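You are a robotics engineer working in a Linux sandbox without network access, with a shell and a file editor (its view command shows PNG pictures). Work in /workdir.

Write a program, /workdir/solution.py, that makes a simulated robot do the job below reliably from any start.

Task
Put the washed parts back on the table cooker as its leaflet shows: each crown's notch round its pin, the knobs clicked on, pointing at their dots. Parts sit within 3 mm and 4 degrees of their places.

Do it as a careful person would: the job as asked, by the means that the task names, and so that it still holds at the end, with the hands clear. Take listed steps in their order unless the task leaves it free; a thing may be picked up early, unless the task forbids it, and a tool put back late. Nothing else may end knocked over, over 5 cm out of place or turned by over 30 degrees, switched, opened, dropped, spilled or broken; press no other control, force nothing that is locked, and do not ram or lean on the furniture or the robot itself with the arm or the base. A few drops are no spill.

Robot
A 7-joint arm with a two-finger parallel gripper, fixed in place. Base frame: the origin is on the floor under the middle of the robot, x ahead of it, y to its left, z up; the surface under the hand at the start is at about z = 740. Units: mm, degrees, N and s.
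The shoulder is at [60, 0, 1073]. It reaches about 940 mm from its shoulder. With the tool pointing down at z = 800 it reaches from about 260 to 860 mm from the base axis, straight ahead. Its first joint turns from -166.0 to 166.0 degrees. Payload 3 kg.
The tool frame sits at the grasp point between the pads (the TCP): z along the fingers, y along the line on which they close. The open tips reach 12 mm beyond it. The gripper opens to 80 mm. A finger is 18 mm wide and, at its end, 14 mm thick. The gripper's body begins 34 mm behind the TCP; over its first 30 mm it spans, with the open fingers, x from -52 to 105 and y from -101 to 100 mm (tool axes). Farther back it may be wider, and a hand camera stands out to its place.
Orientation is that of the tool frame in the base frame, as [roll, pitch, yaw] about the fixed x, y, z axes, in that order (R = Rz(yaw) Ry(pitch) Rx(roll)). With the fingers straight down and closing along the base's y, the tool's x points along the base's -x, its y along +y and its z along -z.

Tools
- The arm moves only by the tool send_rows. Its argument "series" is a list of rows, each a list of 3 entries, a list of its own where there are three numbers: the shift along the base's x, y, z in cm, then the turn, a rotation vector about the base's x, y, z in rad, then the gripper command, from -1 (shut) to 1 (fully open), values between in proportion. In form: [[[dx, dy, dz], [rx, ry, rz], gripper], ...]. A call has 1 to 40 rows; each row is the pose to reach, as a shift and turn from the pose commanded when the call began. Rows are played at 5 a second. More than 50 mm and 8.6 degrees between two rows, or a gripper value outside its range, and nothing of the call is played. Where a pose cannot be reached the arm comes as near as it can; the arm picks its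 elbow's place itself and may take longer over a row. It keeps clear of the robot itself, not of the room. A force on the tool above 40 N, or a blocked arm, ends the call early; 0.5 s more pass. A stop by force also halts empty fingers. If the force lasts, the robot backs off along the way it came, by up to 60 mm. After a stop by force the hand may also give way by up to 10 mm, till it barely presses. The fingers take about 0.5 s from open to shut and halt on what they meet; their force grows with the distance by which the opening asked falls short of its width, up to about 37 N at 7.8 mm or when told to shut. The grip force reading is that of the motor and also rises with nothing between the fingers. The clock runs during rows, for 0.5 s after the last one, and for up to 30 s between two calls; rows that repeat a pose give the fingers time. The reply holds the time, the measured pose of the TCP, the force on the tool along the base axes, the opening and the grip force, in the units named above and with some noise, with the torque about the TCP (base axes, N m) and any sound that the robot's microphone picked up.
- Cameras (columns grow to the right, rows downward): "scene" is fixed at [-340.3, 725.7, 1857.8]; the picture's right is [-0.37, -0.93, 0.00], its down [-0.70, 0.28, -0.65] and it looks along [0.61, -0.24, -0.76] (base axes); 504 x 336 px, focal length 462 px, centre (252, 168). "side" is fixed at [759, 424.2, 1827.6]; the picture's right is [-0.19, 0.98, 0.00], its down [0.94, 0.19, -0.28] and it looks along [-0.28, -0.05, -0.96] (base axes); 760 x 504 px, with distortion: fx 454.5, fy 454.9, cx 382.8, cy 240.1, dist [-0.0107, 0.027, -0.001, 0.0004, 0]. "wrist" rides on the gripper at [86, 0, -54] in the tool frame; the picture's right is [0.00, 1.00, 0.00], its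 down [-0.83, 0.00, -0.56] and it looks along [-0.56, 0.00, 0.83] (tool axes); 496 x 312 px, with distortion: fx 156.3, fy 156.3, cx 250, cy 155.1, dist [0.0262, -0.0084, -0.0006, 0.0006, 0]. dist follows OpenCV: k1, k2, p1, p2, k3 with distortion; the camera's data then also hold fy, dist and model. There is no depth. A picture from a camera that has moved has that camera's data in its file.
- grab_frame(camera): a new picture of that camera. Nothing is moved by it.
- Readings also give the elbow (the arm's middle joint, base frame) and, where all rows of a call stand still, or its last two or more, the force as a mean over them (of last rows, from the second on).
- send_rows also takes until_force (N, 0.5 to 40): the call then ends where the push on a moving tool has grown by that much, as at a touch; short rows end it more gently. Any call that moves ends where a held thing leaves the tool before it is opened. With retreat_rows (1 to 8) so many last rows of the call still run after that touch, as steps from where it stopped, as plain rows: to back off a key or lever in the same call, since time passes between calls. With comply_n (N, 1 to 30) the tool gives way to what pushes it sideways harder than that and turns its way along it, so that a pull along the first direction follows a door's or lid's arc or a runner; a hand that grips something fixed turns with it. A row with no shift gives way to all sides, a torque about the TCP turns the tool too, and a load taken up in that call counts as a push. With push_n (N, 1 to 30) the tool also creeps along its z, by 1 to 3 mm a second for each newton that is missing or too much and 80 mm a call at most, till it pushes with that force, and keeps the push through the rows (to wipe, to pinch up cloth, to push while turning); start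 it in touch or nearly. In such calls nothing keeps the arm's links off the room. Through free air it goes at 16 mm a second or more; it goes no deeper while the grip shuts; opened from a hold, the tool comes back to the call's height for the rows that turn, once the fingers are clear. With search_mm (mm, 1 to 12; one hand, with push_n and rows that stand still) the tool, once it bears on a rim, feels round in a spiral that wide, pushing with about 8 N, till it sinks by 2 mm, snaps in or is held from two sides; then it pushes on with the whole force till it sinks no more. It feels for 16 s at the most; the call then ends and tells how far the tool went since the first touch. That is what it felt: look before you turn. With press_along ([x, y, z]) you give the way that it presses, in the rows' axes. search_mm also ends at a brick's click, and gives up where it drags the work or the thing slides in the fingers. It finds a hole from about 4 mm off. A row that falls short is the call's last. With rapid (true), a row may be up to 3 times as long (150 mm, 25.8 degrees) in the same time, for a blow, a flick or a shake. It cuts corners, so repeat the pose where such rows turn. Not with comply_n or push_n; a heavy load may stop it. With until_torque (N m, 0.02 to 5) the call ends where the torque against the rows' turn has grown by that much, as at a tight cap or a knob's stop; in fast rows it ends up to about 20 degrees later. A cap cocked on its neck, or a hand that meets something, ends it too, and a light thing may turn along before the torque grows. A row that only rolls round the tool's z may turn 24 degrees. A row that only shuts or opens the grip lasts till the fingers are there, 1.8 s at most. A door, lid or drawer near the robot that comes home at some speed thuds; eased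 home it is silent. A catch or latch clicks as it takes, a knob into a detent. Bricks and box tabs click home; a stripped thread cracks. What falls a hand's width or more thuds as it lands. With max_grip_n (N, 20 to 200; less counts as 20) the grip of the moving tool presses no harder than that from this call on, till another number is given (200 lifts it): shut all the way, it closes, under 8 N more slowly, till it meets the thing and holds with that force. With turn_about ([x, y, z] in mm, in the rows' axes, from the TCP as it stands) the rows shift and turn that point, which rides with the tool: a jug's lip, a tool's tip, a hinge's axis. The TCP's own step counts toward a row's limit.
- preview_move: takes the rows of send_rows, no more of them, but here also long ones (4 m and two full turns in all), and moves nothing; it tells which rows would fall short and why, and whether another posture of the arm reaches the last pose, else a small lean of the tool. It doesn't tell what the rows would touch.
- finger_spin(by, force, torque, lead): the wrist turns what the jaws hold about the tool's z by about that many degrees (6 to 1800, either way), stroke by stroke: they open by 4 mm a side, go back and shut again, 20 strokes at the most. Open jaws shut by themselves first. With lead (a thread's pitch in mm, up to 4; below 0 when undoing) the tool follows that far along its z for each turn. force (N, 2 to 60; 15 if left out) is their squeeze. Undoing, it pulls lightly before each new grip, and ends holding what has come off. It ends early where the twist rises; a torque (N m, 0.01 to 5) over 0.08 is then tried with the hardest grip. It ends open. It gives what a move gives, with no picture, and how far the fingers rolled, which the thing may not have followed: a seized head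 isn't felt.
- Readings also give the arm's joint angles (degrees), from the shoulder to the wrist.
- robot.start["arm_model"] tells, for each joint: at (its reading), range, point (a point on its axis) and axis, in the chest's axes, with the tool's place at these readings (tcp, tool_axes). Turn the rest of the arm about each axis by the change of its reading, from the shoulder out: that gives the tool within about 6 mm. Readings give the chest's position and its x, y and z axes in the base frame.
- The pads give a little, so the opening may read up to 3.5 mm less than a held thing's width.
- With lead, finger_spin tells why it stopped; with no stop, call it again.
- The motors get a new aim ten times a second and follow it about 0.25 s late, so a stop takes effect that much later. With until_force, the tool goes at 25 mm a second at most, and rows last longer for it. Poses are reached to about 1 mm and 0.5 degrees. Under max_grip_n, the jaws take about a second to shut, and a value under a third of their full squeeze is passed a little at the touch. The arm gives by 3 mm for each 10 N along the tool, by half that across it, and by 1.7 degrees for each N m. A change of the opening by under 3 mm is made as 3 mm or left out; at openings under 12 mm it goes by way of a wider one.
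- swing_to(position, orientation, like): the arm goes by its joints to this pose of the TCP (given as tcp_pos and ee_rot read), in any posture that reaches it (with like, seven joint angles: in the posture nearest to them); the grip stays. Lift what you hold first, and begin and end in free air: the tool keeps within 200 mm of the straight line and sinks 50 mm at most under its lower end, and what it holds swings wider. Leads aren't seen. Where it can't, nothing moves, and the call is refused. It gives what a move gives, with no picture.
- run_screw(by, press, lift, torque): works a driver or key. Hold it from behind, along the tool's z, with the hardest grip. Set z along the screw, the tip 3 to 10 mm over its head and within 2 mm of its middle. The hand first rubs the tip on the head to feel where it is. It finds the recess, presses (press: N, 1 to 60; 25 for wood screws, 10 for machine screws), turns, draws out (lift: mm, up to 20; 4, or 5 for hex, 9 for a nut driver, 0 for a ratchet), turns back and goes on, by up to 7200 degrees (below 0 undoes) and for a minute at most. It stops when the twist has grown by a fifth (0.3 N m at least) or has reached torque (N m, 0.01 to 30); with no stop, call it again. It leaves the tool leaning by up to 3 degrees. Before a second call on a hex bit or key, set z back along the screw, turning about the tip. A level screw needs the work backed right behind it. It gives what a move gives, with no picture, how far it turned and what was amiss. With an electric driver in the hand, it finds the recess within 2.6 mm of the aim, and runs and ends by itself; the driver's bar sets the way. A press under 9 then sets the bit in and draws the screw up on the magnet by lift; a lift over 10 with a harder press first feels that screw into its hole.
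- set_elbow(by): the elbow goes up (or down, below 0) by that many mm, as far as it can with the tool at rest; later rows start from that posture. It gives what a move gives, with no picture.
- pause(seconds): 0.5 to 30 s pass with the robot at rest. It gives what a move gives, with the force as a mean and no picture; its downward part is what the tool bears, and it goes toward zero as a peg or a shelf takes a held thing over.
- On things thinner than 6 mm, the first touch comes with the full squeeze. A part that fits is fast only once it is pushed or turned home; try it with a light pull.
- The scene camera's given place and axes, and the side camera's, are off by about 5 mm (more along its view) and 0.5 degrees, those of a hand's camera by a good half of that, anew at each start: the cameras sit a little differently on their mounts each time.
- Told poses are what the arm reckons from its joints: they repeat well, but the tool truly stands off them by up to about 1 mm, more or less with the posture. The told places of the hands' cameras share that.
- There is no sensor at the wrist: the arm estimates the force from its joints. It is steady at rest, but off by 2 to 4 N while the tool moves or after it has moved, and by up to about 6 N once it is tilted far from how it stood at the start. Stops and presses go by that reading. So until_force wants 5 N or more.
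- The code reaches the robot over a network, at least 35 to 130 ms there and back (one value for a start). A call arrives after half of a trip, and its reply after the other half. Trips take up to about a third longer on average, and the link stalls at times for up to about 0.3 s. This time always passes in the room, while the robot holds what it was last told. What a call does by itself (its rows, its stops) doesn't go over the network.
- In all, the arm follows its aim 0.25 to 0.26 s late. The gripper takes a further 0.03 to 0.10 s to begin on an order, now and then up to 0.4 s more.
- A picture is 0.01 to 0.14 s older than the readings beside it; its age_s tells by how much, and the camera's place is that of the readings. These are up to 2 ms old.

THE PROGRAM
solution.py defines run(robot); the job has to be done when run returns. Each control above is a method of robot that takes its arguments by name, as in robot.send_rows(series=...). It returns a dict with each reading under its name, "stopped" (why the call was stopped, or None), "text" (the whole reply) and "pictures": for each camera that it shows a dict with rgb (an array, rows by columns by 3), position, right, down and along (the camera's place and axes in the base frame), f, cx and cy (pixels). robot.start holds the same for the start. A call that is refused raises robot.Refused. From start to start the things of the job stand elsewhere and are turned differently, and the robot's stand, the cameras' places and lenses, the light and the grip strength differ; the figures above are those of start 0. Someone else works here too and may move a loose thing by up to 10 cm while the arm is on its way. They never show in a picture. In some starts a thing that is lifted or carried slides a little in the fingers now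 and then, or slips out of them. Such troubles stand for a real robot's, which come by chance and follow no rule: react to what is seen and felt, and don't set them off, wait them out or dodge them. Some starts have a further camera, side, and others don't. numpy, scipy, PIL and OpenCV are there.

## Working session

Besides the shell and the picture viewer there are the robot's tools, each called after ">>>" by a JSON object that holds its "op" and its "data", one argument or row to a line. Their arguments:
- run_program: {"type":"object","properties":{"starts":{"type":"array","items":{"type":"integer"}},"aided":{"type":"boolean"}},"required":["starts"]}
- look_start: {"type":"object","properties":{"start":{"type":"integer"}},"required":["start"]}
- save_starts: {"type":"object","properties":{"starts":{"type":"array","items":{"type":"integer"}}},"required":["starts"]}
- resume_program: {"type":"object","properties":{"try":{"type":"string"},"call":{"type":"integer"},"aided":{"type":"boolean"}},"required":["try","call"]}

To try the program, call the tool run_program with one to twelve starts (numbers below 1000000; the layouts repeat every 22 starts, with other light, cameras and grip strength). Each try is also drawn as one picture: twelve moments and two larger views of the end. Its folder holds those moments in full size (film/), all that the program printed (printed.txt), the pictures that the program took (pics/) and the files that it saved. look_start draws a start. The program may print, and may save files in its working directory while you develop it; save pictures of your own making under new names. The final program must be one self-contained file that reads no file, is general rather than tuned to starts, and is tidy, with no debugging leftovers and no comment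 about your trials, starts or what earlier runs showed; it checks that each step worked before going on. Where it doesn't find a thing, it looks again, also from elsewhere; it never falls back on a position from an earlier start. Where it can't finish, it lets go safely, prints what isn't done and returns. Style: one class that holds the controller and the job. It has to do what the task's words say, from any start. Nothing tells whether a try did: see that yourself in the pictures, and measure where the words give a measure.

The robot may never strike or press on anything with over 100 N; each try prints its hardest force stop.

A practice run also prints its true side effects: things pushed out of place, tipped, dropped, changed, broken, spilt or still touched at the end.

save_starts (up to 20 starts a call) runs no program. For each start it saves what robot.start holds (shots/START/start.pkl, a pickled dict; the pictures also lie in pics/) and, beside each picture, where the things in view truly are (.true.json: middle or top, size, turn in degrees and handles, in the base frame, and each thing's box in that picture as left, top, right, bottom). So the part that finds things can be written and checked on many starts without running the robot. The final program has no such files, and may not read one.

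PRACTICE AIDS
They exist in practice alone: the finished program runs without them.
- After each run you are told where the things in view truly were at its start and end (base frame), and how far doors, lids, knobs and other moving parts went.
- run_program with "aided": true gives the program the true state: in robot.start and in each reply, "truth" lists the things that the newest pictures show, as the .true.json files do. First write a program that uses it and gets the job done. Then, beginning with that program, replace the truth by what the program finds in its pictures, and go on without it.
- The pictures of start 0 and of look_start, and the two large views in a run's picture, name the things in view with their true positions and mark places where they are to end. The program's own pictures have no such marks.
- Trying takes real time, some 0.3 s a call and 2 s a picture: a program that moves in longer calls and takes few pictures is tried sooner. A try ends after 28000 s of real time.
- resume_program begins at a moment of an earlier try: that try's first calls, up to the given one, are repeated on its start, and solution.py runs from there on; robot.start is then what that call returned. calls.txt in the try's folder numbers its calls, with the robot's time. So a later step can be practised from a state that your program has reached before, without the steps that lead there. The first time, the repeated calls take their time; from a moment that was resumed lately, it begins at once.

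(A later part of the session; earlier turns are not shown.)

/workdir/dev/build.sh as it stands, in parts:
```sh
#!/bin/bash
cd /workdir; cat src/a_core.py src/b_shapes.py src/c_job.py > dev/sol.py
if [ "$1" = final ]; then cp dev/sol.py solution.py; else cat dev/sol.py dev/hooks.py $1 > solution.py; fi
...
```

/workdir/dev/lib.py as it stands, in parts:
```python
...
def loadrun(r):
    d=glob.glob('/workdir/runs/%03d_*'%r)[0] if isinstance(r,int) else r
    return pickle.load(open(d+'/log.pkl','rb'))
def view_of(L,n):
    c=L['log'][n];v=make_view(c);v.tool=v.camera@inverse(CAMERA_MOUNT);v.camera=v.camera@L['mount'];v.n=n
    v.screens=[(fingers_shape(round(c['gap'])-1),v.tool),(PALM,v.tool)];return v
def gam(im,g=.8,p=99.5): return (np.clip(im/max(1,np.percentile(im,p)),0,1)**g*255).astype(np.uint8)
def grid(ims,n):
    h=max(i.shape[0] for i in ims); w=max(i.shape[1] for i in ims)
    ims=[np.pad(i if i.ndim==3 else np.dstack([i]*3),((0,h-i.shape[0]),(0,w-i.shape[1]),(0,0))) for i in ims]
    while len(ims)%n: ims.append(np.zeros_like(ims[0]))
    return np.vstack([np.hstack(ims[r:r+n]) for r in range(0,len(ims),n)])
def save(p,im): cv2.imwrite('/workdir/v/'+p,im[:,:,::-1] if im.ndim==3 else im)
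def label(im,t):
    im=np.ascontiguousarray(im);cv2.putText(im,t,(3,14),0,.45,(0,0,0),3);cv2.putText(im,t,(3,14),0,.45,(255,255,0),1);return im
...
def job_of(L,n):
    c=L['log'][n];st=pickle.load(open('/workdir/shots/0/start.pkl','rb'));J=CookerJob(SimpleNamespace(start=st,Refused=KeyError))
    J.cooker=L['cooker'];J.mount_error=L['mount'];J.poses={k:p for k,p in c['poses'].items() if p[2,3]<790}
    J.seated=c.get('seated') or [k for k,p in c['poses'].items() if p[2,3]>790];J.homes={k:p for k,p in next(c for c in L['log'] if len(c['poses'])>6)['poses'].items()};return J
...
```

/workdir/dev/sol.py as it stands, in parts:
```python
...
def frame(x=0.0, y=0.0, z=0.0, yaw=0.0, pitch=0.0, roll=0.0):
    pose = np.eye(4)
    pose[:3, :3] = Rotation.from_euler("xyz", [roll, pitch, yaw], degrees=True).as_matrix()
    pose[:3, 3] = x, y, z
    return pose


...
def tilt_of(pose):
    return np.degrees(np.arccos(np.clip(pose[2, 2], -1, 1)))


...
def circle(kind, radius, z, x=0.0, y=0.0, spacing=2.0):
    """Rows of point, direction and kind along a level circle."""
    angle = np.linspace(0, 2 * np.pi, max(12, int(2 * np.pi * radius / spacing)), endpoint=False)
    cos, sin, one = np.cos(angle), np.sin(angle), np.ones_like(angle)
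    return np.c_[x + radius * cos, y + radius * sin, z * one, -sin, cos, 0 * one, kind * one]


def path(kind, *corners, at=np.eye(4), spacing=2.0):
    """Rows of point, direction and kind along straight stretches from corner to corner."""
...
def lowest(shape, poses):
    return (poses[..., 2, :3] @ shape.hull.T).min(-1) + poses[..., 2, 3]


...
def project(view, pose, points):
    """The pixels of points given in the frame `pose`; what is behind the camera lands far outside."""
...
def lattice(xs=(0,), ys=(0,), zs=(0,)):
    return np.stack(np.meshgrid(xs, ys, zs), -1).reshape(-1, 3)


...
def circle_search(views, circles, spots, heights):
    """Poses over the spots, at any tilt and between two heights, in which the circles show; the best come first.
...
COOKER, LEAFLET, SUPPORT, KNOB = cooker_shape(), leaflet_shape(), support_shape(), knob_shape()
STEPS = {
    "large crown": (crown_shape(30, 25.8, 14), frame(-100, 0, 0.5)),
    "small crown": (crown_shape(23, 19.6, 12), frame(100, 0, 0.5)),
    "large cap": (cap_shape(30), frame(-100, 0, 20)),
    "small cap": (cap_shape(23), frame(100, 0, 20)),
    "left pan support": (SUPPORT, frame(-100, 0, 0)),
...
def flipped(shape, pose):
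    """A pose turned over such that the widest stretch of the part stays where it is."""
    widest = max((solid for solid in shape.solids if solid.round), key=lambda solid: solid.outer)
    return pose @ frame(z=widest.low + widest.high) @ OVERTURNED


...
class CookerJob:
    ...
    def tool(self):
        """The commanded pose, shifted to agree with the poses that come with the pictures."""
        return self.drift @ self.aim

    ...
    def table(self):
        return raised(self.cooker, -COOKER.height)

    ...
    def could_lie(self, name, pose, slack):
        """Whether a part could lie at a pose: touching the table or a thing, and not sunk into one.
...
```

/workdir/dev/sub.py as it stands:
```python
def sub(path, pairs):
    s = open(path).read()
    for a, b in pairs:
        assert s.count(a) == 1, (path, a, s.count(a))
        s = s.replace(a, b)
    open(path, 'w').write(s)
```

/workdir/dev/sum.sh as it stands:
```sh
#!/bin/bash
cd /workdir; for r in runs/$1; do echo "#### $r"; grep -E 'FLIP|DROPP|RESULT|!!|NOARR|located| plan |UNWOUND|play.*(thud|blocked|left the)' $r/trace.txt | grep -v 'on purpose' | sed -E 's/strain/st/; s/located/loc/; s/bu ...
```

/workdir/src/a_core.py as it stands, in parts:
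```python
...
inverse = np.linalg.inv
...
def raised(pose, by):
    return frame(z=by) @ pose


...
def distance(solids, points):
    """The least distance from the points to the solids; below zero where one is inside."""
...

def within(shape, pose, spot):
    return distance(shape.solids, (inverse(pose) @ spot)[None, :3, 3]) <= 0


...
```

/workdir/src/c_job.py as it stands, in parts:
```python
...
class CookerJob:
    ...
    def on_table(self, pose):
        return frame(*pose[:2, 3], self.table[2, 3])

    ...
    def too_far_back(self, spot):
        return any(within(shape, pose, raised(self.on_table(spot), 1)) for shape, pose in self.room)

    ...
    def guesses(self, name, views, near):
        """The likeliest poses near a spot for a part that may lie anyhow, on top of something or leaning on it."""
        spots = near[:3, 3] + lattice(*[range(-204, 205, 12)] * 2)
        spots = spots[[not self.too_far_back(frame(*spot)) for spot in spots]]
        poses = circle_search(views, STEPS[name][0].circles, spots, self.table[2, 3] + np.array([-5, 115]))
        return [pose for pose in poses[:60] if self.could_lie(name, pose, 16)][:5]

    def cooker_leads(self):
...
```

```bash
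cd /workdir; f() { sed -E 's/strain/st/; s/located/loc/; s/cpu [0-9]*//; s/\.0([], )])/\1/g; s/ st 0 0 stoop 0 0 out 0//; s/ +/ /g' | cut -c1-190; }; echo 329; grep -n -B6 -A4 "40 N\|above 40\|force on the tool" runs/044_start329/trace.txt | grep -v examine | f | head -30; grep -n "play" runs/044_start329/trace.txt | grep -v TOUCH | f; echo 328; sed -n 1,30p runs/044_start328/trace.txt | grep -v examine | f; echo 321; sed -n '/== left knob/,$p' runs/044_start321/trace.txt | grep -v "examine\|misfit\|check_" | f | head -50
```

```text
329
152- 316 loc [210.9 317.5 751.8] yaw 169 tilt 0 []
153- 316 plan 7.5 head 109 -> 75 lean 5 5 z 14 w 36 st 0.2 0.5 stoop 0.2 0.2 out 0.5 clear [12. 25. 13. 25.] LAY [-122. -214.] tilt 0 -> 0 
154- 327 fit pick knob [64] [ 0.1 -0.1 -0. 0. 0. 2.1] 0.88
155- 333 grip 0 35 42.9
156- 333 fit pick knob [65] [ 0.8 -0.5 0. -0. 0. 0.4] 0.79
157: 337 play 8 11 z 753.7 want 741.8 gap 35 in row 6: the force on the tool passed its limit at 40 N (the readings are from af
159- 342 loc [210.7 317.4 751.8] yaw 134 tilt 0 []
160- 342 plan 4.2 head 89 -> 270 lean 5 5 z 22 w 12 st 0 0.2 stoop 0 0 out 2.6 clear [10. 25. 25. 9.] 
161- 351 fit pick knob [67] [ 0.2 0.4 -0. 0. 0. 0.6] 0.88
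157: 337 play 8 11 z 753.7 want 741.8 gap 35 in row 6: the force on the tool passed its limit at 40 N (the readings are from af
328
 6 fit confirm_cooker cooker [0] [-0.6 1.4 -4.7 -0. 0. -0.9] 0.87
 6 fit confirm_cooker cooker [0] [ 0.5 -1.2 -4.4 0. 0. -1.1] 0.29
 6 fit confirm_cooker cooker [0] [ 1.4 -4.6 -4.7 -0. 0. -0.9] 0.87
 29 calib [-0.26 3.22 -3.47 -0.57 -0.16 0.02] [516.83 453.62 802.77] -45.02
 39 fit find_leaflet leaflet [6, 7, 8] [-0.3 0.8 0. 0. -0. -0.1] 0.53
 39 == large crown 
 62 notch 103 lead 0.71
 62 loc [207.6 565.2 753. ] yaw 103 tilt 0 []
 62 misfit [242. -62.5 0. 148. ]
 62 plan 1.3 head 225 -> 77 lean 0 0 z 21 w 60.1 clear [14. 24. 25. 7.] 
 72 fit pick crown [11] [-0.4 -0.2 0. 0. -0. 0.2] 0.52
 77 grip 0 0 20.9
 77 !! the fingers didn't shut on it as they should
 81 == large crown 
321
 320 == left knob 
 324 loc [224.4 322.6 752.3] yaw -71 tilt 0 []
 324 plan 16.2 head 259 -> 105 lean 5 5 z 17 w 36 st 9.5 0 stoop 0 0 out 0.6 clear [12. 25. 25. 25.] LAY [-202. -245.] tilt 0 -> 0 
 342 fit pick knob [65] [ 0. 0.1 -0. 0. 0. -1.7] 0.84
 347 grip 0 34.9 25.9
 347 fit pick knob [66] [-0.2 -0.9 0. 0. 0. 0. ] 0.19
 355 play 8 14 z 757 want 745.1 gap 34.9 in row 9: TOUCH
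 360 loc [130.5 353.2 752.3] yaw 135 tilt 0 []
 360 plan 1.6 head 91 -> 270 lean 5 5 z 22 w 12 st 0 0.1 stoop 0 0 out 0 clear [25. 25. 25. 9.] 
 368 fit pick knob [68] [ 0. -0.1 -0. 0. -0. -0. ] 0.90
 374 grip 0 11.9 26.3
 374 fit pick knob [69] [ 0.3 0.3 0. 0. -0. 0.5] 0.90
 378 play 31 z 861.9 want 856.4 gap 0 in row 17: the held thing left the tool
 378 !! it slipped in the fingers
 378 grip 0 0 18.7
 381 == left knob 
 567 fit find_leaflet leaflet [83, 84, 85] [ 0. -0.1 0. 0. 0. -0.3] 0.53
 629 loc [454.3 108.2 752.3] yaw -76 tilt 0 []
 629 plan 10.4 head -61 -> -30 lean 10 10 z 14 w 36 st 5.1 0.4 stoop 0.2 0.2 out 0 clear [17. 25. 11. 20.] LAY [ 198. -205.] tilt 0 -> 0 
 667 fit pick knob [92] [ 0.1 -0.2 0. 0. 0. -0.2] 0.95
 672 grip 0 34.9 25.7
 672 fit pick knob [93] [ 0.3 0.4 0. -0. -0. -0.2] 0.42
 676 play 8 12 z 754.2 want 742.4 gap 34.9 in row 8: TOUCH
 683 loc [440.7 98.9 752.3] yaw -46 tilt 0 []
 683 plan 5.6 head 89 -> 90 lean 5 5 z 22 w 12 st 4.8 0 stoop 0 0 out 0.6 clear [12. 25. 25. 9.] 
 692 fit pick knob [95] [-0.1 -0.1 -0. -0. 0. 0.7] 0.83
 697 grip 0 11.9 26.2
 697 fit pick knob [96] [-0.3 0.5 0. -0. 0. -0.7] 0.74
 704 play 8 10 z 826 want 817.9 gap 11.9 in row 8: TOUCH
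 706 play 25 9 z 824.7 want 811.8 gap 11.9 snap in row 5: TOUCH
 709 == right knob 
 715 UNWOUND [141.2, -28.4, -98.7, 149.9, -57.6, 33.5, 46.5] [63.5, -7.2, 3, 126.4, 0.3, 60.7, 66.4] None
 780 fit find_leaflet leaflet [103, 104, 105] [ 0.3 0. 0. 0. 0. -0.4] 0.53
 904 loc [206.3 339.3 752.3] yaw 0 tilt 180 []
 904 plan 26.2 head 252 -> 225 lean 0 60 z -4 w 36 st 1.3 0 stoop 0 0 out 1.9 clear [10. 25. 22. 7.] 
 950 grip 0 34.2 26.4
 950 fit pick knob [118] [ 1.7 0. -0. -0. 0. 0. ] 0.77
 956 play 8 14 z 822.4 want 811.8 gap 34.2 in row 10: TOUCH
 1016 loc [243.7 421.7 814.1] yaw -0 tilt 125 []
 1016 plan 7.7 head 225 -> 225 lean 10 70 z 6 w 36 clear [17. 6. 13. 8.] 
 1059 grip 0 34.2 25.9
 1059 fit pick knob [125] [-1.2 -1.1 1.7 -0.6 0. -0.4] 0.31
 1065 play 8 12 z 822.4 want 810.8 gap 34.2 in row 7: TOUCH
 1125 loc [235.6 421.9 814.3] yaw 180 tilt 0 []
 1125 plan 2.4 head 135 -> 270 lean 0 0 z 22 w 12 st 0 1.1 stoop 0 0 out 0.1 clear [14. 10. 22. 10.] 
 1159 fit pick knob [132] [-0.3 0.6 -0. 0. -0. -1.2] 0.83
 1164 grip 0 11.9 26.2
 1164 fit pick knob [133] [ 0.4 -0.9 -0. 0. 0. -0.1] 0.92
 1173 play 8 10 z 825.9 want 817.4 gap 11.9 in row 8: TOUCH
 1175 play 25 9 z 824.4 want 811.8 gap 11.9 snap in row 7: TOUCH
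```

```bash
cd /workdir; f() { sed -E 's/strain/st/; s/located/loc/; s/cpu [0-9]*//; s/\.0([], )])/\1/g; s/ st 0 0 stoop 0 0 out 0//; s/ +/ /g; s/examine//' | cut -c1-190; }; sed -n '/!! the fingers/,/located/p' runs/044_start328/trace.txt | grep located | f;  sed -n '/381 == left knob/,/567 fit/p' runs/044_start321/trace.txt | f | awk 'NR%1==0' | sort -k1,1n -s | head -60 | cut -c1-90 | paste - - | head -30; cat > /tmp/t10.py <<'E'
exec(open('/workdir/dev/lib.py').read())
L=loadrun('/workdir/runs/044_start321');ims=[]
for n in range(70,76):
    v=view_of(L,n);im=gam(v.rgb);q=project(v,frame(206.3,339.3,752),np.zeros((1,3)))[0]
    cv2.circle(im,tuple(q.round().astype(int).tolist()),22,(255,0,0),1);ims.append(label(im,'%d %s'%(n,L['log'][n]['by'][-3:])))
save('a.png',grid(ims,3))
E
python3 /tmp/t10.py
```

```text
 105 loc [111.8 565. 753. ] yaw 100 tilt 0 []
 381 == left knob 	 395  knob 18 [70, 71, 72] [-50.2 365. 740.6] -12.2 0.12
 395  knob 18 [70, 71, 72] [-33.5 364.2 759. ] -81.8 tilt 95 0.14	 395  knob 18 [70, 71, 72] [-49. 352.6 758.8] -1.3 tilt 125 0.30
 395  knob 18 [70, 71, 72] [-38.6 362.7 763.9] 0 tilt 180 0.20	 395  knob 18 [70, 71, 72] [-26.3 368.8 748.4] 93 ASKEW tilt 47 0.39
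 395  knob 18 [70, 71, 72] [-38.1 359.9 742.8] 100.9 ASKEW tilt 128 0.41	 395  knob 18 [70, 71, 72] [-50.3 341. 740.6] 41.9 0.14
 395  knob 18 [70, 71, 72] [-33.6 344.9 759. ] -88 tilt 95 0.14	 395  knob 18 [70, 71, 72] [-49.2 343.8 758.8] -1.1 tilt 125 0.32
 395  knob 18 [70, 71, 72] [-38.9 346.3 763.9] 180 tilt 180 0.20	 395  knob 18 [70, 71, 72] [-33.7 350.8 739.8] 84 ASKEW tilt 47 0.42
 395  knob 18 [70, 71, 72] [-39. 349.4 741.6] 91.5 ASKEW tilt 129 0.42	 395  knob 18 [70, 71, 72] [ 64.2 334. 740.6] -4.1 0.20
 395  knob 18 [70, 71, 72] [ 67.1 353.7 759. ] -45.8 tilt 95 0.22	 395  knob 18 [70, 71, 72] [ 71.9 326.1 758.8] 133.5 tilt 125 0.15
 395  knob 18 [70, 71, 72] [ 63.4 334.3 763.9] 90 tilt 180 0.15	 395  knob 18 [70, 71, 72] [ 66.8 334.6 755.6] 178 ASKEW tilt 62 0.32
 395  knob 18 [70, 71, 72] [ 60.8 334.4 753.9] -58.8 ASKEW tilt 120 0.38	 395  knob 18 [70, 71, 72] [-32.8 565.3 740.6] -104 0.21
 395  knob 18 [70, 71, 72] [-39.2 552.1 759. ] 147.5 tilt 95 0.23	 395  knob 18 [70, 71, 72] [-42.7 554.3 758.8] 31 tilt 125 0.36
 395  knob 18 [70, 71, 72] [-36.6 559.7 763.9] 0 tilt 180 0.18	 395  knob 18 [70, 71, 72] [-43.9 561.4 746.7] -177.8 ASKEW tilt 84 0.26
 395  knob 18 [70, 71, 72] [-39.9 570.3 755.9] 75.7 ASKEW tilt 106 0.31	 436  knob 18 [73, 74, 75] [-39.6 563.6 740.6] 89.1 0.18
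 436  knob 18 [73, 74, 75] [-33.2 575. 759. ] -20 tilt 95 0.20	 436  knob 18 [73, 74, 75] [-34. 573.9 758.8] -114.9 tilt 125 0.17
 436  knob 18 [73, 74, 75] [-39. 563.9 763.9] 116.6 tilt 180 0.16	 436  knob 18 [73, 74, 75] [-53.8 565.1 750.8] 156 ASKEW tilt 106 0.30
 436  knob 18 [73, 74, 75] [-39.6 563.4 742.3] -64 ASKEW tilt 22 0.22	 478  knob 18 [76, 77, 78] [-44.8 338.7 740.6] -6.4 0.10
 478  knob 18 [76, 77, 78] [-47.1 333.6 759. ] 106.2 tilt 95 0.14	 478  knob 18 [76, 77, 78] [-35.9 346.7 758.8] -150.7 tilt 125 0.12
 478  knob 18 [76, 77, 78] [-42.7 340.2 763.9] 180 tilt 180 0.08	 478  knob 18 [76, 77, 78] [-48.8 347.6 749.5] -24.7 ASKEW tilt 112 0.24
 478  knob 18 [76, 77, 78] [-44.1 341.8 752.6] 40.1 ASKEW tilt 69 0.23	 517  knob 18 [79, 80, 81] [-29.8 363.2 740.6] -18.3 0.09
 517  knob 18 [79, 80, 81] [-42. 379.6 759. ] 56.9 tilt 95 0.10	 517  knob 18 [79, 80, 81] [-21.1 364.4 758.8] 175.8 tilt 125 0.12
 517  knob 18 [79, 80, 81] [-37.4 363.6 763.9] 90 tilt 180 0.07	 517  knob 18 [79, 80, 81] [-28.6 365.5 751.8] -24.1 ASKEW tilt 68 0.23
 517  knob 18 [79, 80, 81] [-34.1 371.8 746.9] 177.2 ASKEW tilt 113 0.26	 550  knob 18 [82] [212.1 344.8 740.6] 159.7 0.29
 550  knob 18 [82] [ 78. 544.3 740.6] 0 0.00	 550  knob 18 [82] [ 54.6 342.2 740.6] 2.7 0.28
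 550  knob 18 [82] [ 27.1 369.6 740.6] -47.9 0.28	 567 fit find_leaflet leaflet [83, 84, 85] [ 0. -0.1 0. 0. 0. -0.3] 0.53
 567  knob 18 [84] [454.2 108.3 740.6] -77.8 0.85	 567  knob 18 [85] [ 54.1 757.2 740.6] 129.4 0.46
 567  knob 18 [84] [205.9 349.3 740.6] -109.7 0.45	 567  knob 18 [83] [900.4 325.7 740.6] -45 0.00
 589  knob 18 [86, 87, 88] [454.4 108.1 740.6] -75.7 0.84	 589  knob 18 [86, 87, 88] [449.7 88.4 759. ] -158.2 tilt 95 0.24
 589  knob 18 [86, 87, 88] [452.8 114.4 758.8] -79.2 tilt 125 0.42	 589  knob 18 [86, 87, 88] [454.4 107.6 763.9] 63.4 tilt 180 0.31
 589  knob 18 [86, 87, 88] [454.4 108.2 740.7] -75.8 ASKEW tilt 1 0.84	 589  knob 18 [86, 87, 88] [454. 108.8 746.4] 132 ASKEW tilt 166 0.66
 629  knob 18 [89, 90, 91] [454.3 108.2 740.6] -76.3 0.89	 629  knob 18 [89, 90, 91] [452. 113.9 759. ] 30.9 tilt 95 0.23
```

View /workdir/v/a.png

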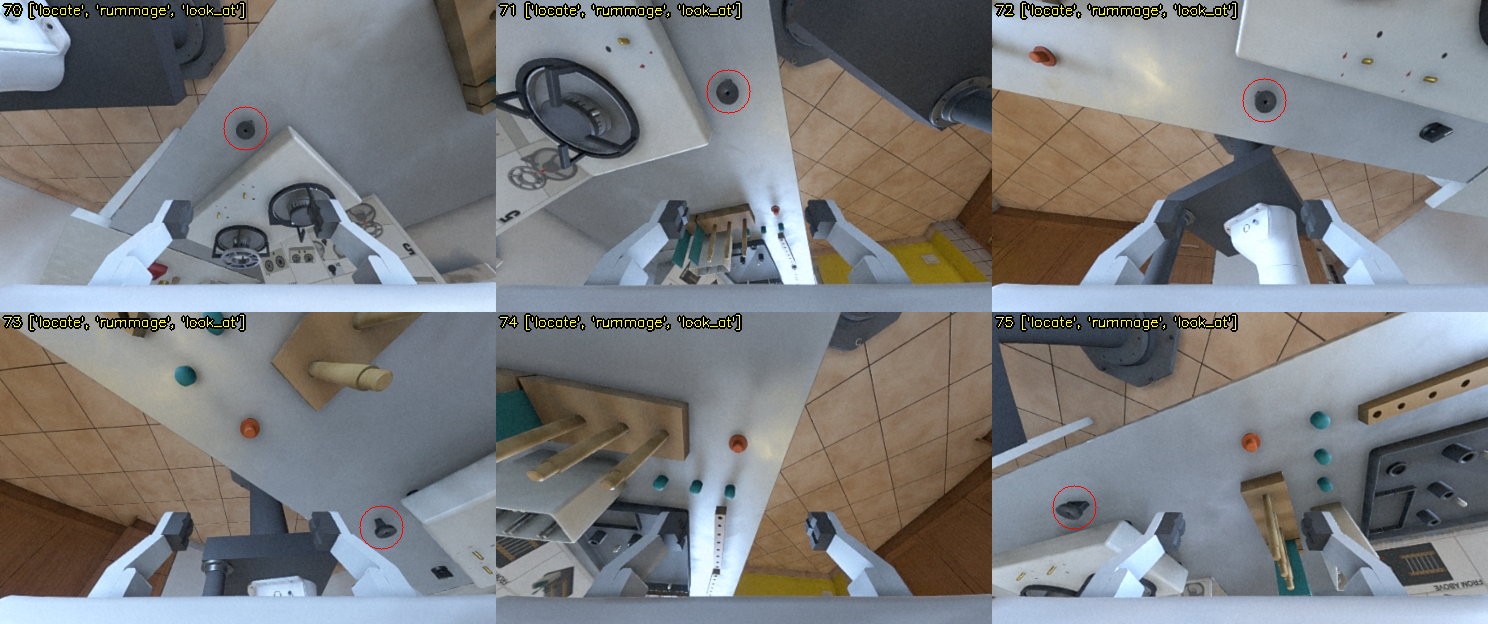

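```bash
cd /workdir; cat > /tmp/t11.py <<'E'
exec(open('/workdir/dev/lib.py').read())
L=loadrun('/workdir/runs/044_start321');J=job_of(L,70);J.leaflet=next(f['pose'] for f in L['fits'] if f['kind']=='leaflet')
views=[view_of(L,n) for n in (70,71,72)];print([v.grain for v in views],[v.tool[:3,3] for v in views],J.poses.keys())
near=frame(135,360,740);name='left knob'
spots = near[:3, 3] + lattice(*[range(-204, 205, 12)] * 2)
t=time.time();poses=circle_search(views,KNOB.circles,spots,J.table[2,3]+np.array([-5,115]));print(time.time()-t,len(poses))
for k,p in enumerate(poses[:60]):
    d=np.linalg.norm(p[:2,3]-[206,339])
    if k<14 or d<25: print(k,p[:3,3].round(0),'tilt %.0f'%tilt_of(p),J.could_lie(name,p,16),'%.0f'%(lowest(KNOB,p)-J.table[2,3]),'<--' if d<25 else '')
E
python3 /tmp/t11.py
```

```text
[np.float32(0.016576514), np.float32(0.019578043), np.float32(0.014106596)] [array([167.33, 349.54, 970.34]), array([167.37, 349.49, 970.27]), array([166.25, 349.3 , 970.44])] dict_keys(['right knob'])
5.300119638442993 202
0 [207. 339. 761.] tilt 3 False 20 <--
1 [-40. 367. 732.] tilt 49 False -23 
2 [-52. 270. 720.] tilt 52 False -35 
3 [-32. 351. 743.] tilt 46 True -11 
4 [ 56. 346. 735.] tilt 68 False -23 
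5 [-11. 298. 764.] tilt 51 True 10 
6 [-26. 316. 748.] tilt 52 True -7 
7 [ 39. 252. 703.] tilt 59 False -53 
8 [-17. 350. 760.] tilt 49 True 6 
9 [287. 324. 752.] tilt 79 True -6 
10 [ 65. 341. 752.] tilt 59 True -4 
11 [-41. 570. 747.] tilt 58 True -9 
12 [240. 138. 729.] tilt 76 False -29 
13 [-38. 431. 732.] tilt 50 False -22 
38 [206. 360. 819.] tilt 56 False 64 <--
```

```bash
cd /workdir; cat > /tmp/e.py <<'E'
import sys;sys.path.insert(0,'/workdir/dev')
from sub import sub
sub('src/c_job.py',[
('''        spots = near[:3, 3] + lattice(*[range(-204, 205, 12)] * 2)
''','''        shape, spots = STEPS[name][0], near[:3, 3] + lattice(*[range(-204, 205, 12)] * 2)
'''),
('''        poses = circle_search(views, STEPS[name][0].circles, spots, self.table[2, 3] + np.array([-5, 115]))
        return [pose for pose in poses[:60] if self.could_lie(name, pose, 16)][:5]
''','''        poses = circle_search(views, shape.circles, spots, self.table[2, 3] + np.array([-5, 115]))
        return [pose for pose in poses[:60]
                if self.could_lie(name, pose, 16) or self.could_lie(name, flipped(shape, pose), 16)][:5]
'''),
])
E
python3 /tmp/e.py; dev/build.sh; cat > dev/slow.py <<'E'
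exec(open('/workdir/dev/lib.py').read())
for r in sorted(glob.glob('/workdir/runs/'+sys.argv[1])):
    if not os.path.exists(r+'/log.pkl'): continue
    L=loadrun(r)['log'];ep=[];cur=None
    for k,c in enumerate(L):
        if 'locate' in c['by']:
            if cur is None: cur=[k,0,0]
            cur[1]+='rummage' in c['by'];cur[2]+='survey' in c['by']
        elif cur:
            if cur[1]: 
                p=c['poses'].get(c['name']);ep.append('%s@%d r%d s%d tilt %s'%(L[cur[0]]['name'],cur[0],cur[1],cur[2],p is not None and round(tilt_of(p))))
            cur=None
    slow=[e for e in ep if ' r6 s0' not in e]
    if ep: print(r.split('/')[-1],len(ep),slow)
E
python3 dev/slow.py '0[34][1-9]_*' | grep -v '\[\]'; python3 dev/slow.py '0[34][1-9]_*' | awk '{s+=$2} END {print s, "searches"}'
```

```text
1574 solution.py
044_start320 3 ['small cap@43 r9 s0 tilt 3', 'small cap@54 r12 s0 tilt 3']
044_start321 4 ['left knob@70 r18 s3 tilt 0', 'right knob@99 r12 s3 tilt 180']
39 searches
```

```bash
cd /workdir; f() { sed -E 's/strain/st/; s/located/loc/; s/cpu [0-9]*//; s/\.0([], )])/\1/g; s/ st 0 0 stoop 0 0 out 0//; s/ +/ /g; s/examine//' | cut -c1-150; }; sed -n '/== small cap/,/== left pan/p' runs/044_start320/trace.txt | f | grep -v "check_\|misfit" | awk '!($2=="cap" && $NF<0.42)' | head -50; cat > /tmp/t10.py <<'E'
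exec(open('/workdir/dev/lib.py').read())
L=loadrun('/workdir/runs/044_start320');ims=[]
for n in (43,46,49,54,57,63):
    v=view_of(L,n);im=gam(v.rgb);ims.append(label(im,'%d %s'%(n,L['log'][n]['by'][-3:])))
save('a.png',grid(ims,3))
E
python3 /tmp/t10.py
```

```text
 236 == small cap 
 240  cap 23 [40] [279.6 450.1 741.4] 0 0.76
 240 loc [279.6 450.1 746.4] yaw 0 tilt 0 []
 240 plan 0 head 90 -> 90 lean 0 0 z 14 w 46 clear [21. 25. 25. 9.] 
 247 fit pick cap [41] [-0.3 0.3 -0. -0. -0. 0. ] 0.80
 252 grip 0 44.8 29.1
 252 fit pick cap [42] [-0.1 0.6 -0. -0. 0. 0. ] 0.78
 257 play 21 z 861.3 want 861.9 gap 0 in row 19: the held thing left the tool
 257 !! it slipped in the fingers
 258 grip 0 0 22.8
 261 == small cap 
 273  cap 23 [43, 44, 45] [613.8 391.1 811. ] 0 ASKEW tilt 5 0.56
 273  cap 23 [43, 44, 45] [678.9 608.5 754.1] 4.8 ASKEW tilt 47 0.47
 308  cap 23 [46, 47, 48] [613.7 391.4 810.5] 0.1 ASKEW tilt 3 0.59
 326 loc [613.4 391.4 815.5] yaw 0 tilt 3 []
 326 plan 6 head -0 -> 90 lean 8 5 z 14 w 46 st 0.6 0.1 stoop 0 0 out 0.7 clear [25. 5. 12. 25.] LAY [ 65. -202.] tilt 3 -> 0 
 346 fit pick cap [52] [ 0.3 0.3 -0. 0.1 -0. 1.5] 0.52
 352 grip 0 44.5 28.7
 352 fit pick cap [53] [ 0.8 -0.5 -0. 0.1 -0. 1.1] 0.54
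 354 play 20 z 855.2 want 767.3 gap 0 in row 4: the held thing left the tool
 354 !! it slipped in the fingers
 355 grip 0 0 22.9
 358 == small cap 
 369  cap 23 [54, 55, 56] [613.5 390.7 811.4] -0.2 ASKEW tilt 5 0.58
 369  cap 23 [54, 55, 56] [743.5 532.9 752.4] -2.2 ASKEW tilt 46 0.44
 408  cap 23 [57, 58, 59] [613.1 390.6 810.7] -0 ASKEW tilt 3 0.59
 442 loc [612.9 390.7 815.7] yaw -0 tilt 3 []
 442 plan 5.5 head -0 -> 90 lean 7 5 z 14 w 46 st 0.6 0.1 stoop 0 0 out 0.2 clear [25. 5. 12. 25.] LAY [ 65. -202.] tilt 3 -> 0 
 457 fit pick cap [66] [ 0.2 0.2 -0. 0.1 -0. 1.6] 0.48
 463 grip 0 44.5 28.8
 463 fit pick cap [67] [ 0.9 0.4 -0. 0.1 -0. 1.7] 0.59
 471 play 8 13 z 755.1 want 743.8 gap 44.5 in row 10: TOUCH
 476  cap 23 [68] [492.3 266.2 741.4] -0 0.55
 479  cap 23 [68, 69] [492.3 266.1 741.4] -0 0.65
 479 loc [492.3 266.1 746.4] yaw -0 tilt 0 []
 479 plan 4.3 head 255 -> 210 lean 5 5 z 14 w 46 st 0.4 0 stoop 0 0 out 3.3 clear [ 9. 25. 25. 9.] 
 489 fit pick cap [70] [ 0.1 -0.5 -0. 0. -0. 0. ] 0.76
 495 grip 0 45.2 29.0
 495 fit pick cap [71] [-0. 0. 0. -0. -0. -0.] 0.00
 502 play 8 7 z 836.9 want 829.8 gap 45.2 in row 7: TOUCH
 509 fit sits cap [74, 75] [ 0.5 0.6 0. 0. -0. 0. ] 0.66
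 509 fit sits cap [74, 75] [ 0.1 0. 0.2 0.1 -1. 0. ] 0.67
 509 == left pan support 
```

View /workdir/v/a.png

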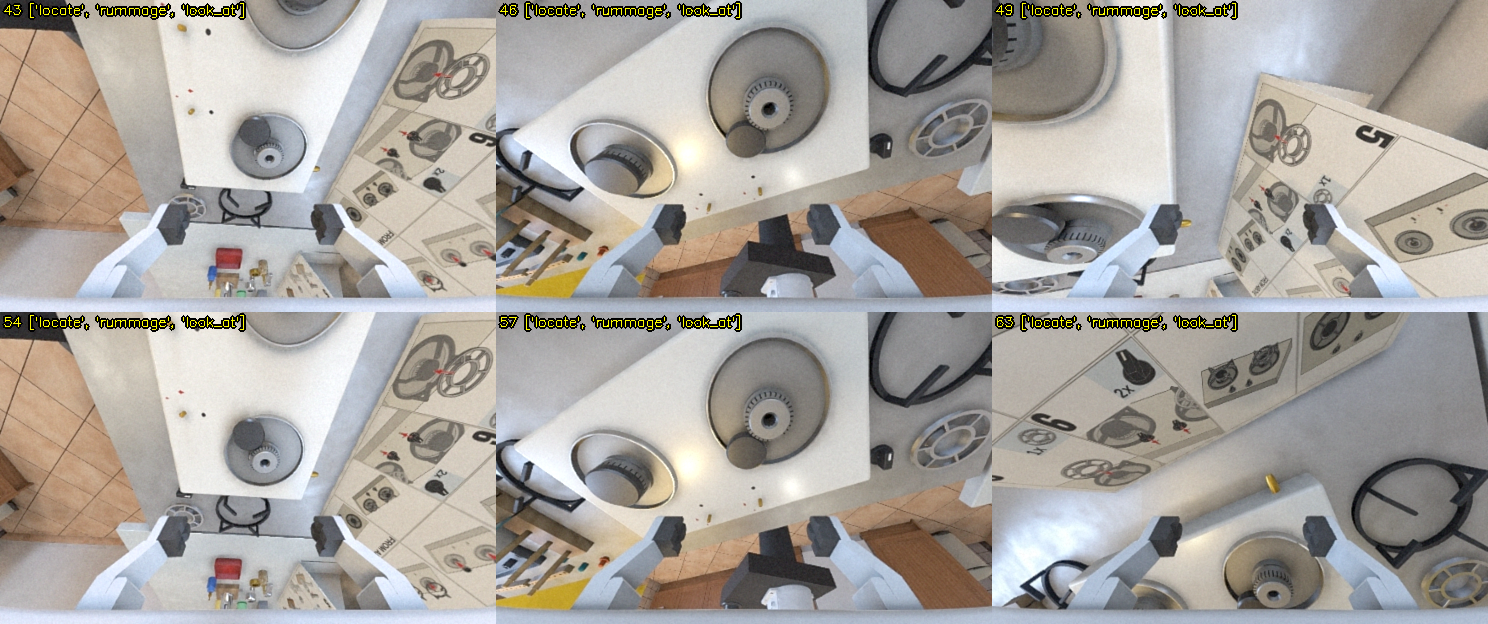

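```bash
cd /workdir; cat > /tmp/e.py <<'E'
import sys;sys.path.insert(0,'/workdir/dev')
from sub import sub
sub('src/a_core.py',[
('''def within(shape, pose, spot):
    return distance(shape.solids, (inverse(pose) @ spot)[None, :3, 3]) <= 0
''','''def within(shape, pose, spot, margin=0.0):
    return distance(shape.solids, (inverse(pose) @ spot)[None, :3, 3]) <= margin
''')])
sub('src/c_job.py',[
('''within(shape, pose, raised(self.on_table(spot), 1)) for''','''within(shape, pose, spot, 15) for''')])
E
python3 /tmp/e.py; tail -32 dev/x_drop.py | cut -c1-220; sed -n 1,12p dev/x_drop.py | cut -c1-200
```

```text
            if T: return min(T,key=lambda t:np.linalg.norm(t['centre']-near[:3,3]))
    def leads(s,name):
        if s.drops and s.drops[-1]['name']==name:
            for k,l in enumerate(super().leads(name)):
                yield l
                return
        else: yield from super().leads(name)
    def locate(s,name):
        d=s.drops[-1] if s.drops and s.drops[-1]['name']==name else None
        if not d or 'truth' in d: return super().locate(name)
        d['near']=s.upset.get(name);d['far']=[len(s.log)+k for k in(0,1,2)]
        try: p=d['found']=super().locate(name)
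        except RuntimeError: p=None
        t=d['truth']=s.truth_of(name,d['at'])
        ok=p is not None and t and np.linalg.norm(middle_of(STEPS[name][0],p)[:3,3]-t['centre'])<6 and abs(tilt_of(p)-t['tilt'])<8
        s.say('  VERDICT',name,'OK' if ok else 'WRONG' if p is not None else 'MISSED',t and ((inverse(s.cooker)@frame(*t['centre']))[:3,3].round(0),t['tilt']))
        d['close']=[d['far'][2]+k for k in(1,2,3)]
        if not ok:
            if t and t['centre'][2]>700:
                d['close']=[s.look_at(frame(*t['centre']),110,side).n for side in(165,45,-75)]
            s.poses.pop(name,None);raise KeyboardInterrupt
        return p
    def run(s):
        names=list(STEPS);i0=int(s.rng.integers(0,7));s.victims=names[i0:] if s.FIRST is None else s.FIRST
        s.insist('cooker',s.prepare,tries=2)
        for name in names:
            try: ok=s.insist(name,s.fit_part,name,tries=3)
            except KeyboardInterrupt: ok=False
            s.say('  RESULT',name,ok,'(dropped)' if name in s.done else '')
            pickle.dump(s.drops,open('drops.pkl','wb'))
            if not ok and STEPS[name][0].kind in('crown','support'): break
SEED=0
class X(Dev):
    "drops parts on purpose along the carry and logs the truth"
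    FIRST=None;TUMBLE=.25
    def __init__(s,r):
        super().__init__(r);s.rng=np.random.default_rng(int(abs(r.start['tcp_pos'][0]*1000+r.start['tcp_pos'][1]*77))+SEED);s.done=set();s.drops=[];s.seating=False
    def seat(s,name,end):
        s.seating=name not in s.done and name in s.victims
        try: return super().seat(name,end)
        finally: s.seating=False
    def move(s,*goals,**o):
        if not(s.held and s.seating and len(goals)==3): return super().move(*goals,**o)
        name=s.held.name;s.done.add(name);s.seating=False
```

```bash
cd /workdir && ls && ls dev src && wc -l src/* && cat dev/build.sh
```

```text
dev
pics
runs
shots
solution.py
src
src_v1
src_v2
src_v3
src_v4
start0
v
dev:
base.py
bias.py
build.sh
cal1.py
core.py
cover.py
cover2.py
cover3.py
dbg.py
dims.py
e1.py
e2.py
e3.py
e4.py
far.py
final_v4.py
geo.py
hand.py
hooks.py
keep.py
lay.py
lib.py
moved.py
prof.py
shapes.py
show.py
slow.py
sol.py
sub.py
sum.sh
t1.py
t2.py
t3.py
t4.py
t5.py
tr.py
tt.sh
two.sh
unw.py
x_13.py
x_blind.py
x_drop.py
x_flip.py
x_lost.py
x_swivel.py
x_touch.py
x_wall.py

src:
a_core.py
b_shapes.py
c_job.py
  418 src/a_core.py
  275 src/b_shapes.py
  802 src/c_job.py
 1495 total
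#!/bin/bash
cd /workdir; cat src/a_core.py src/b_shapes.py src/c_job.py > dev/sol.py
if [ "$1" = final ]; then cp dev/sol.py solution.py; else cat dev/sol.py dev/hooks.py $1 > solution.py; fi
python3 -c "import solution" && wc -l solution.py
```

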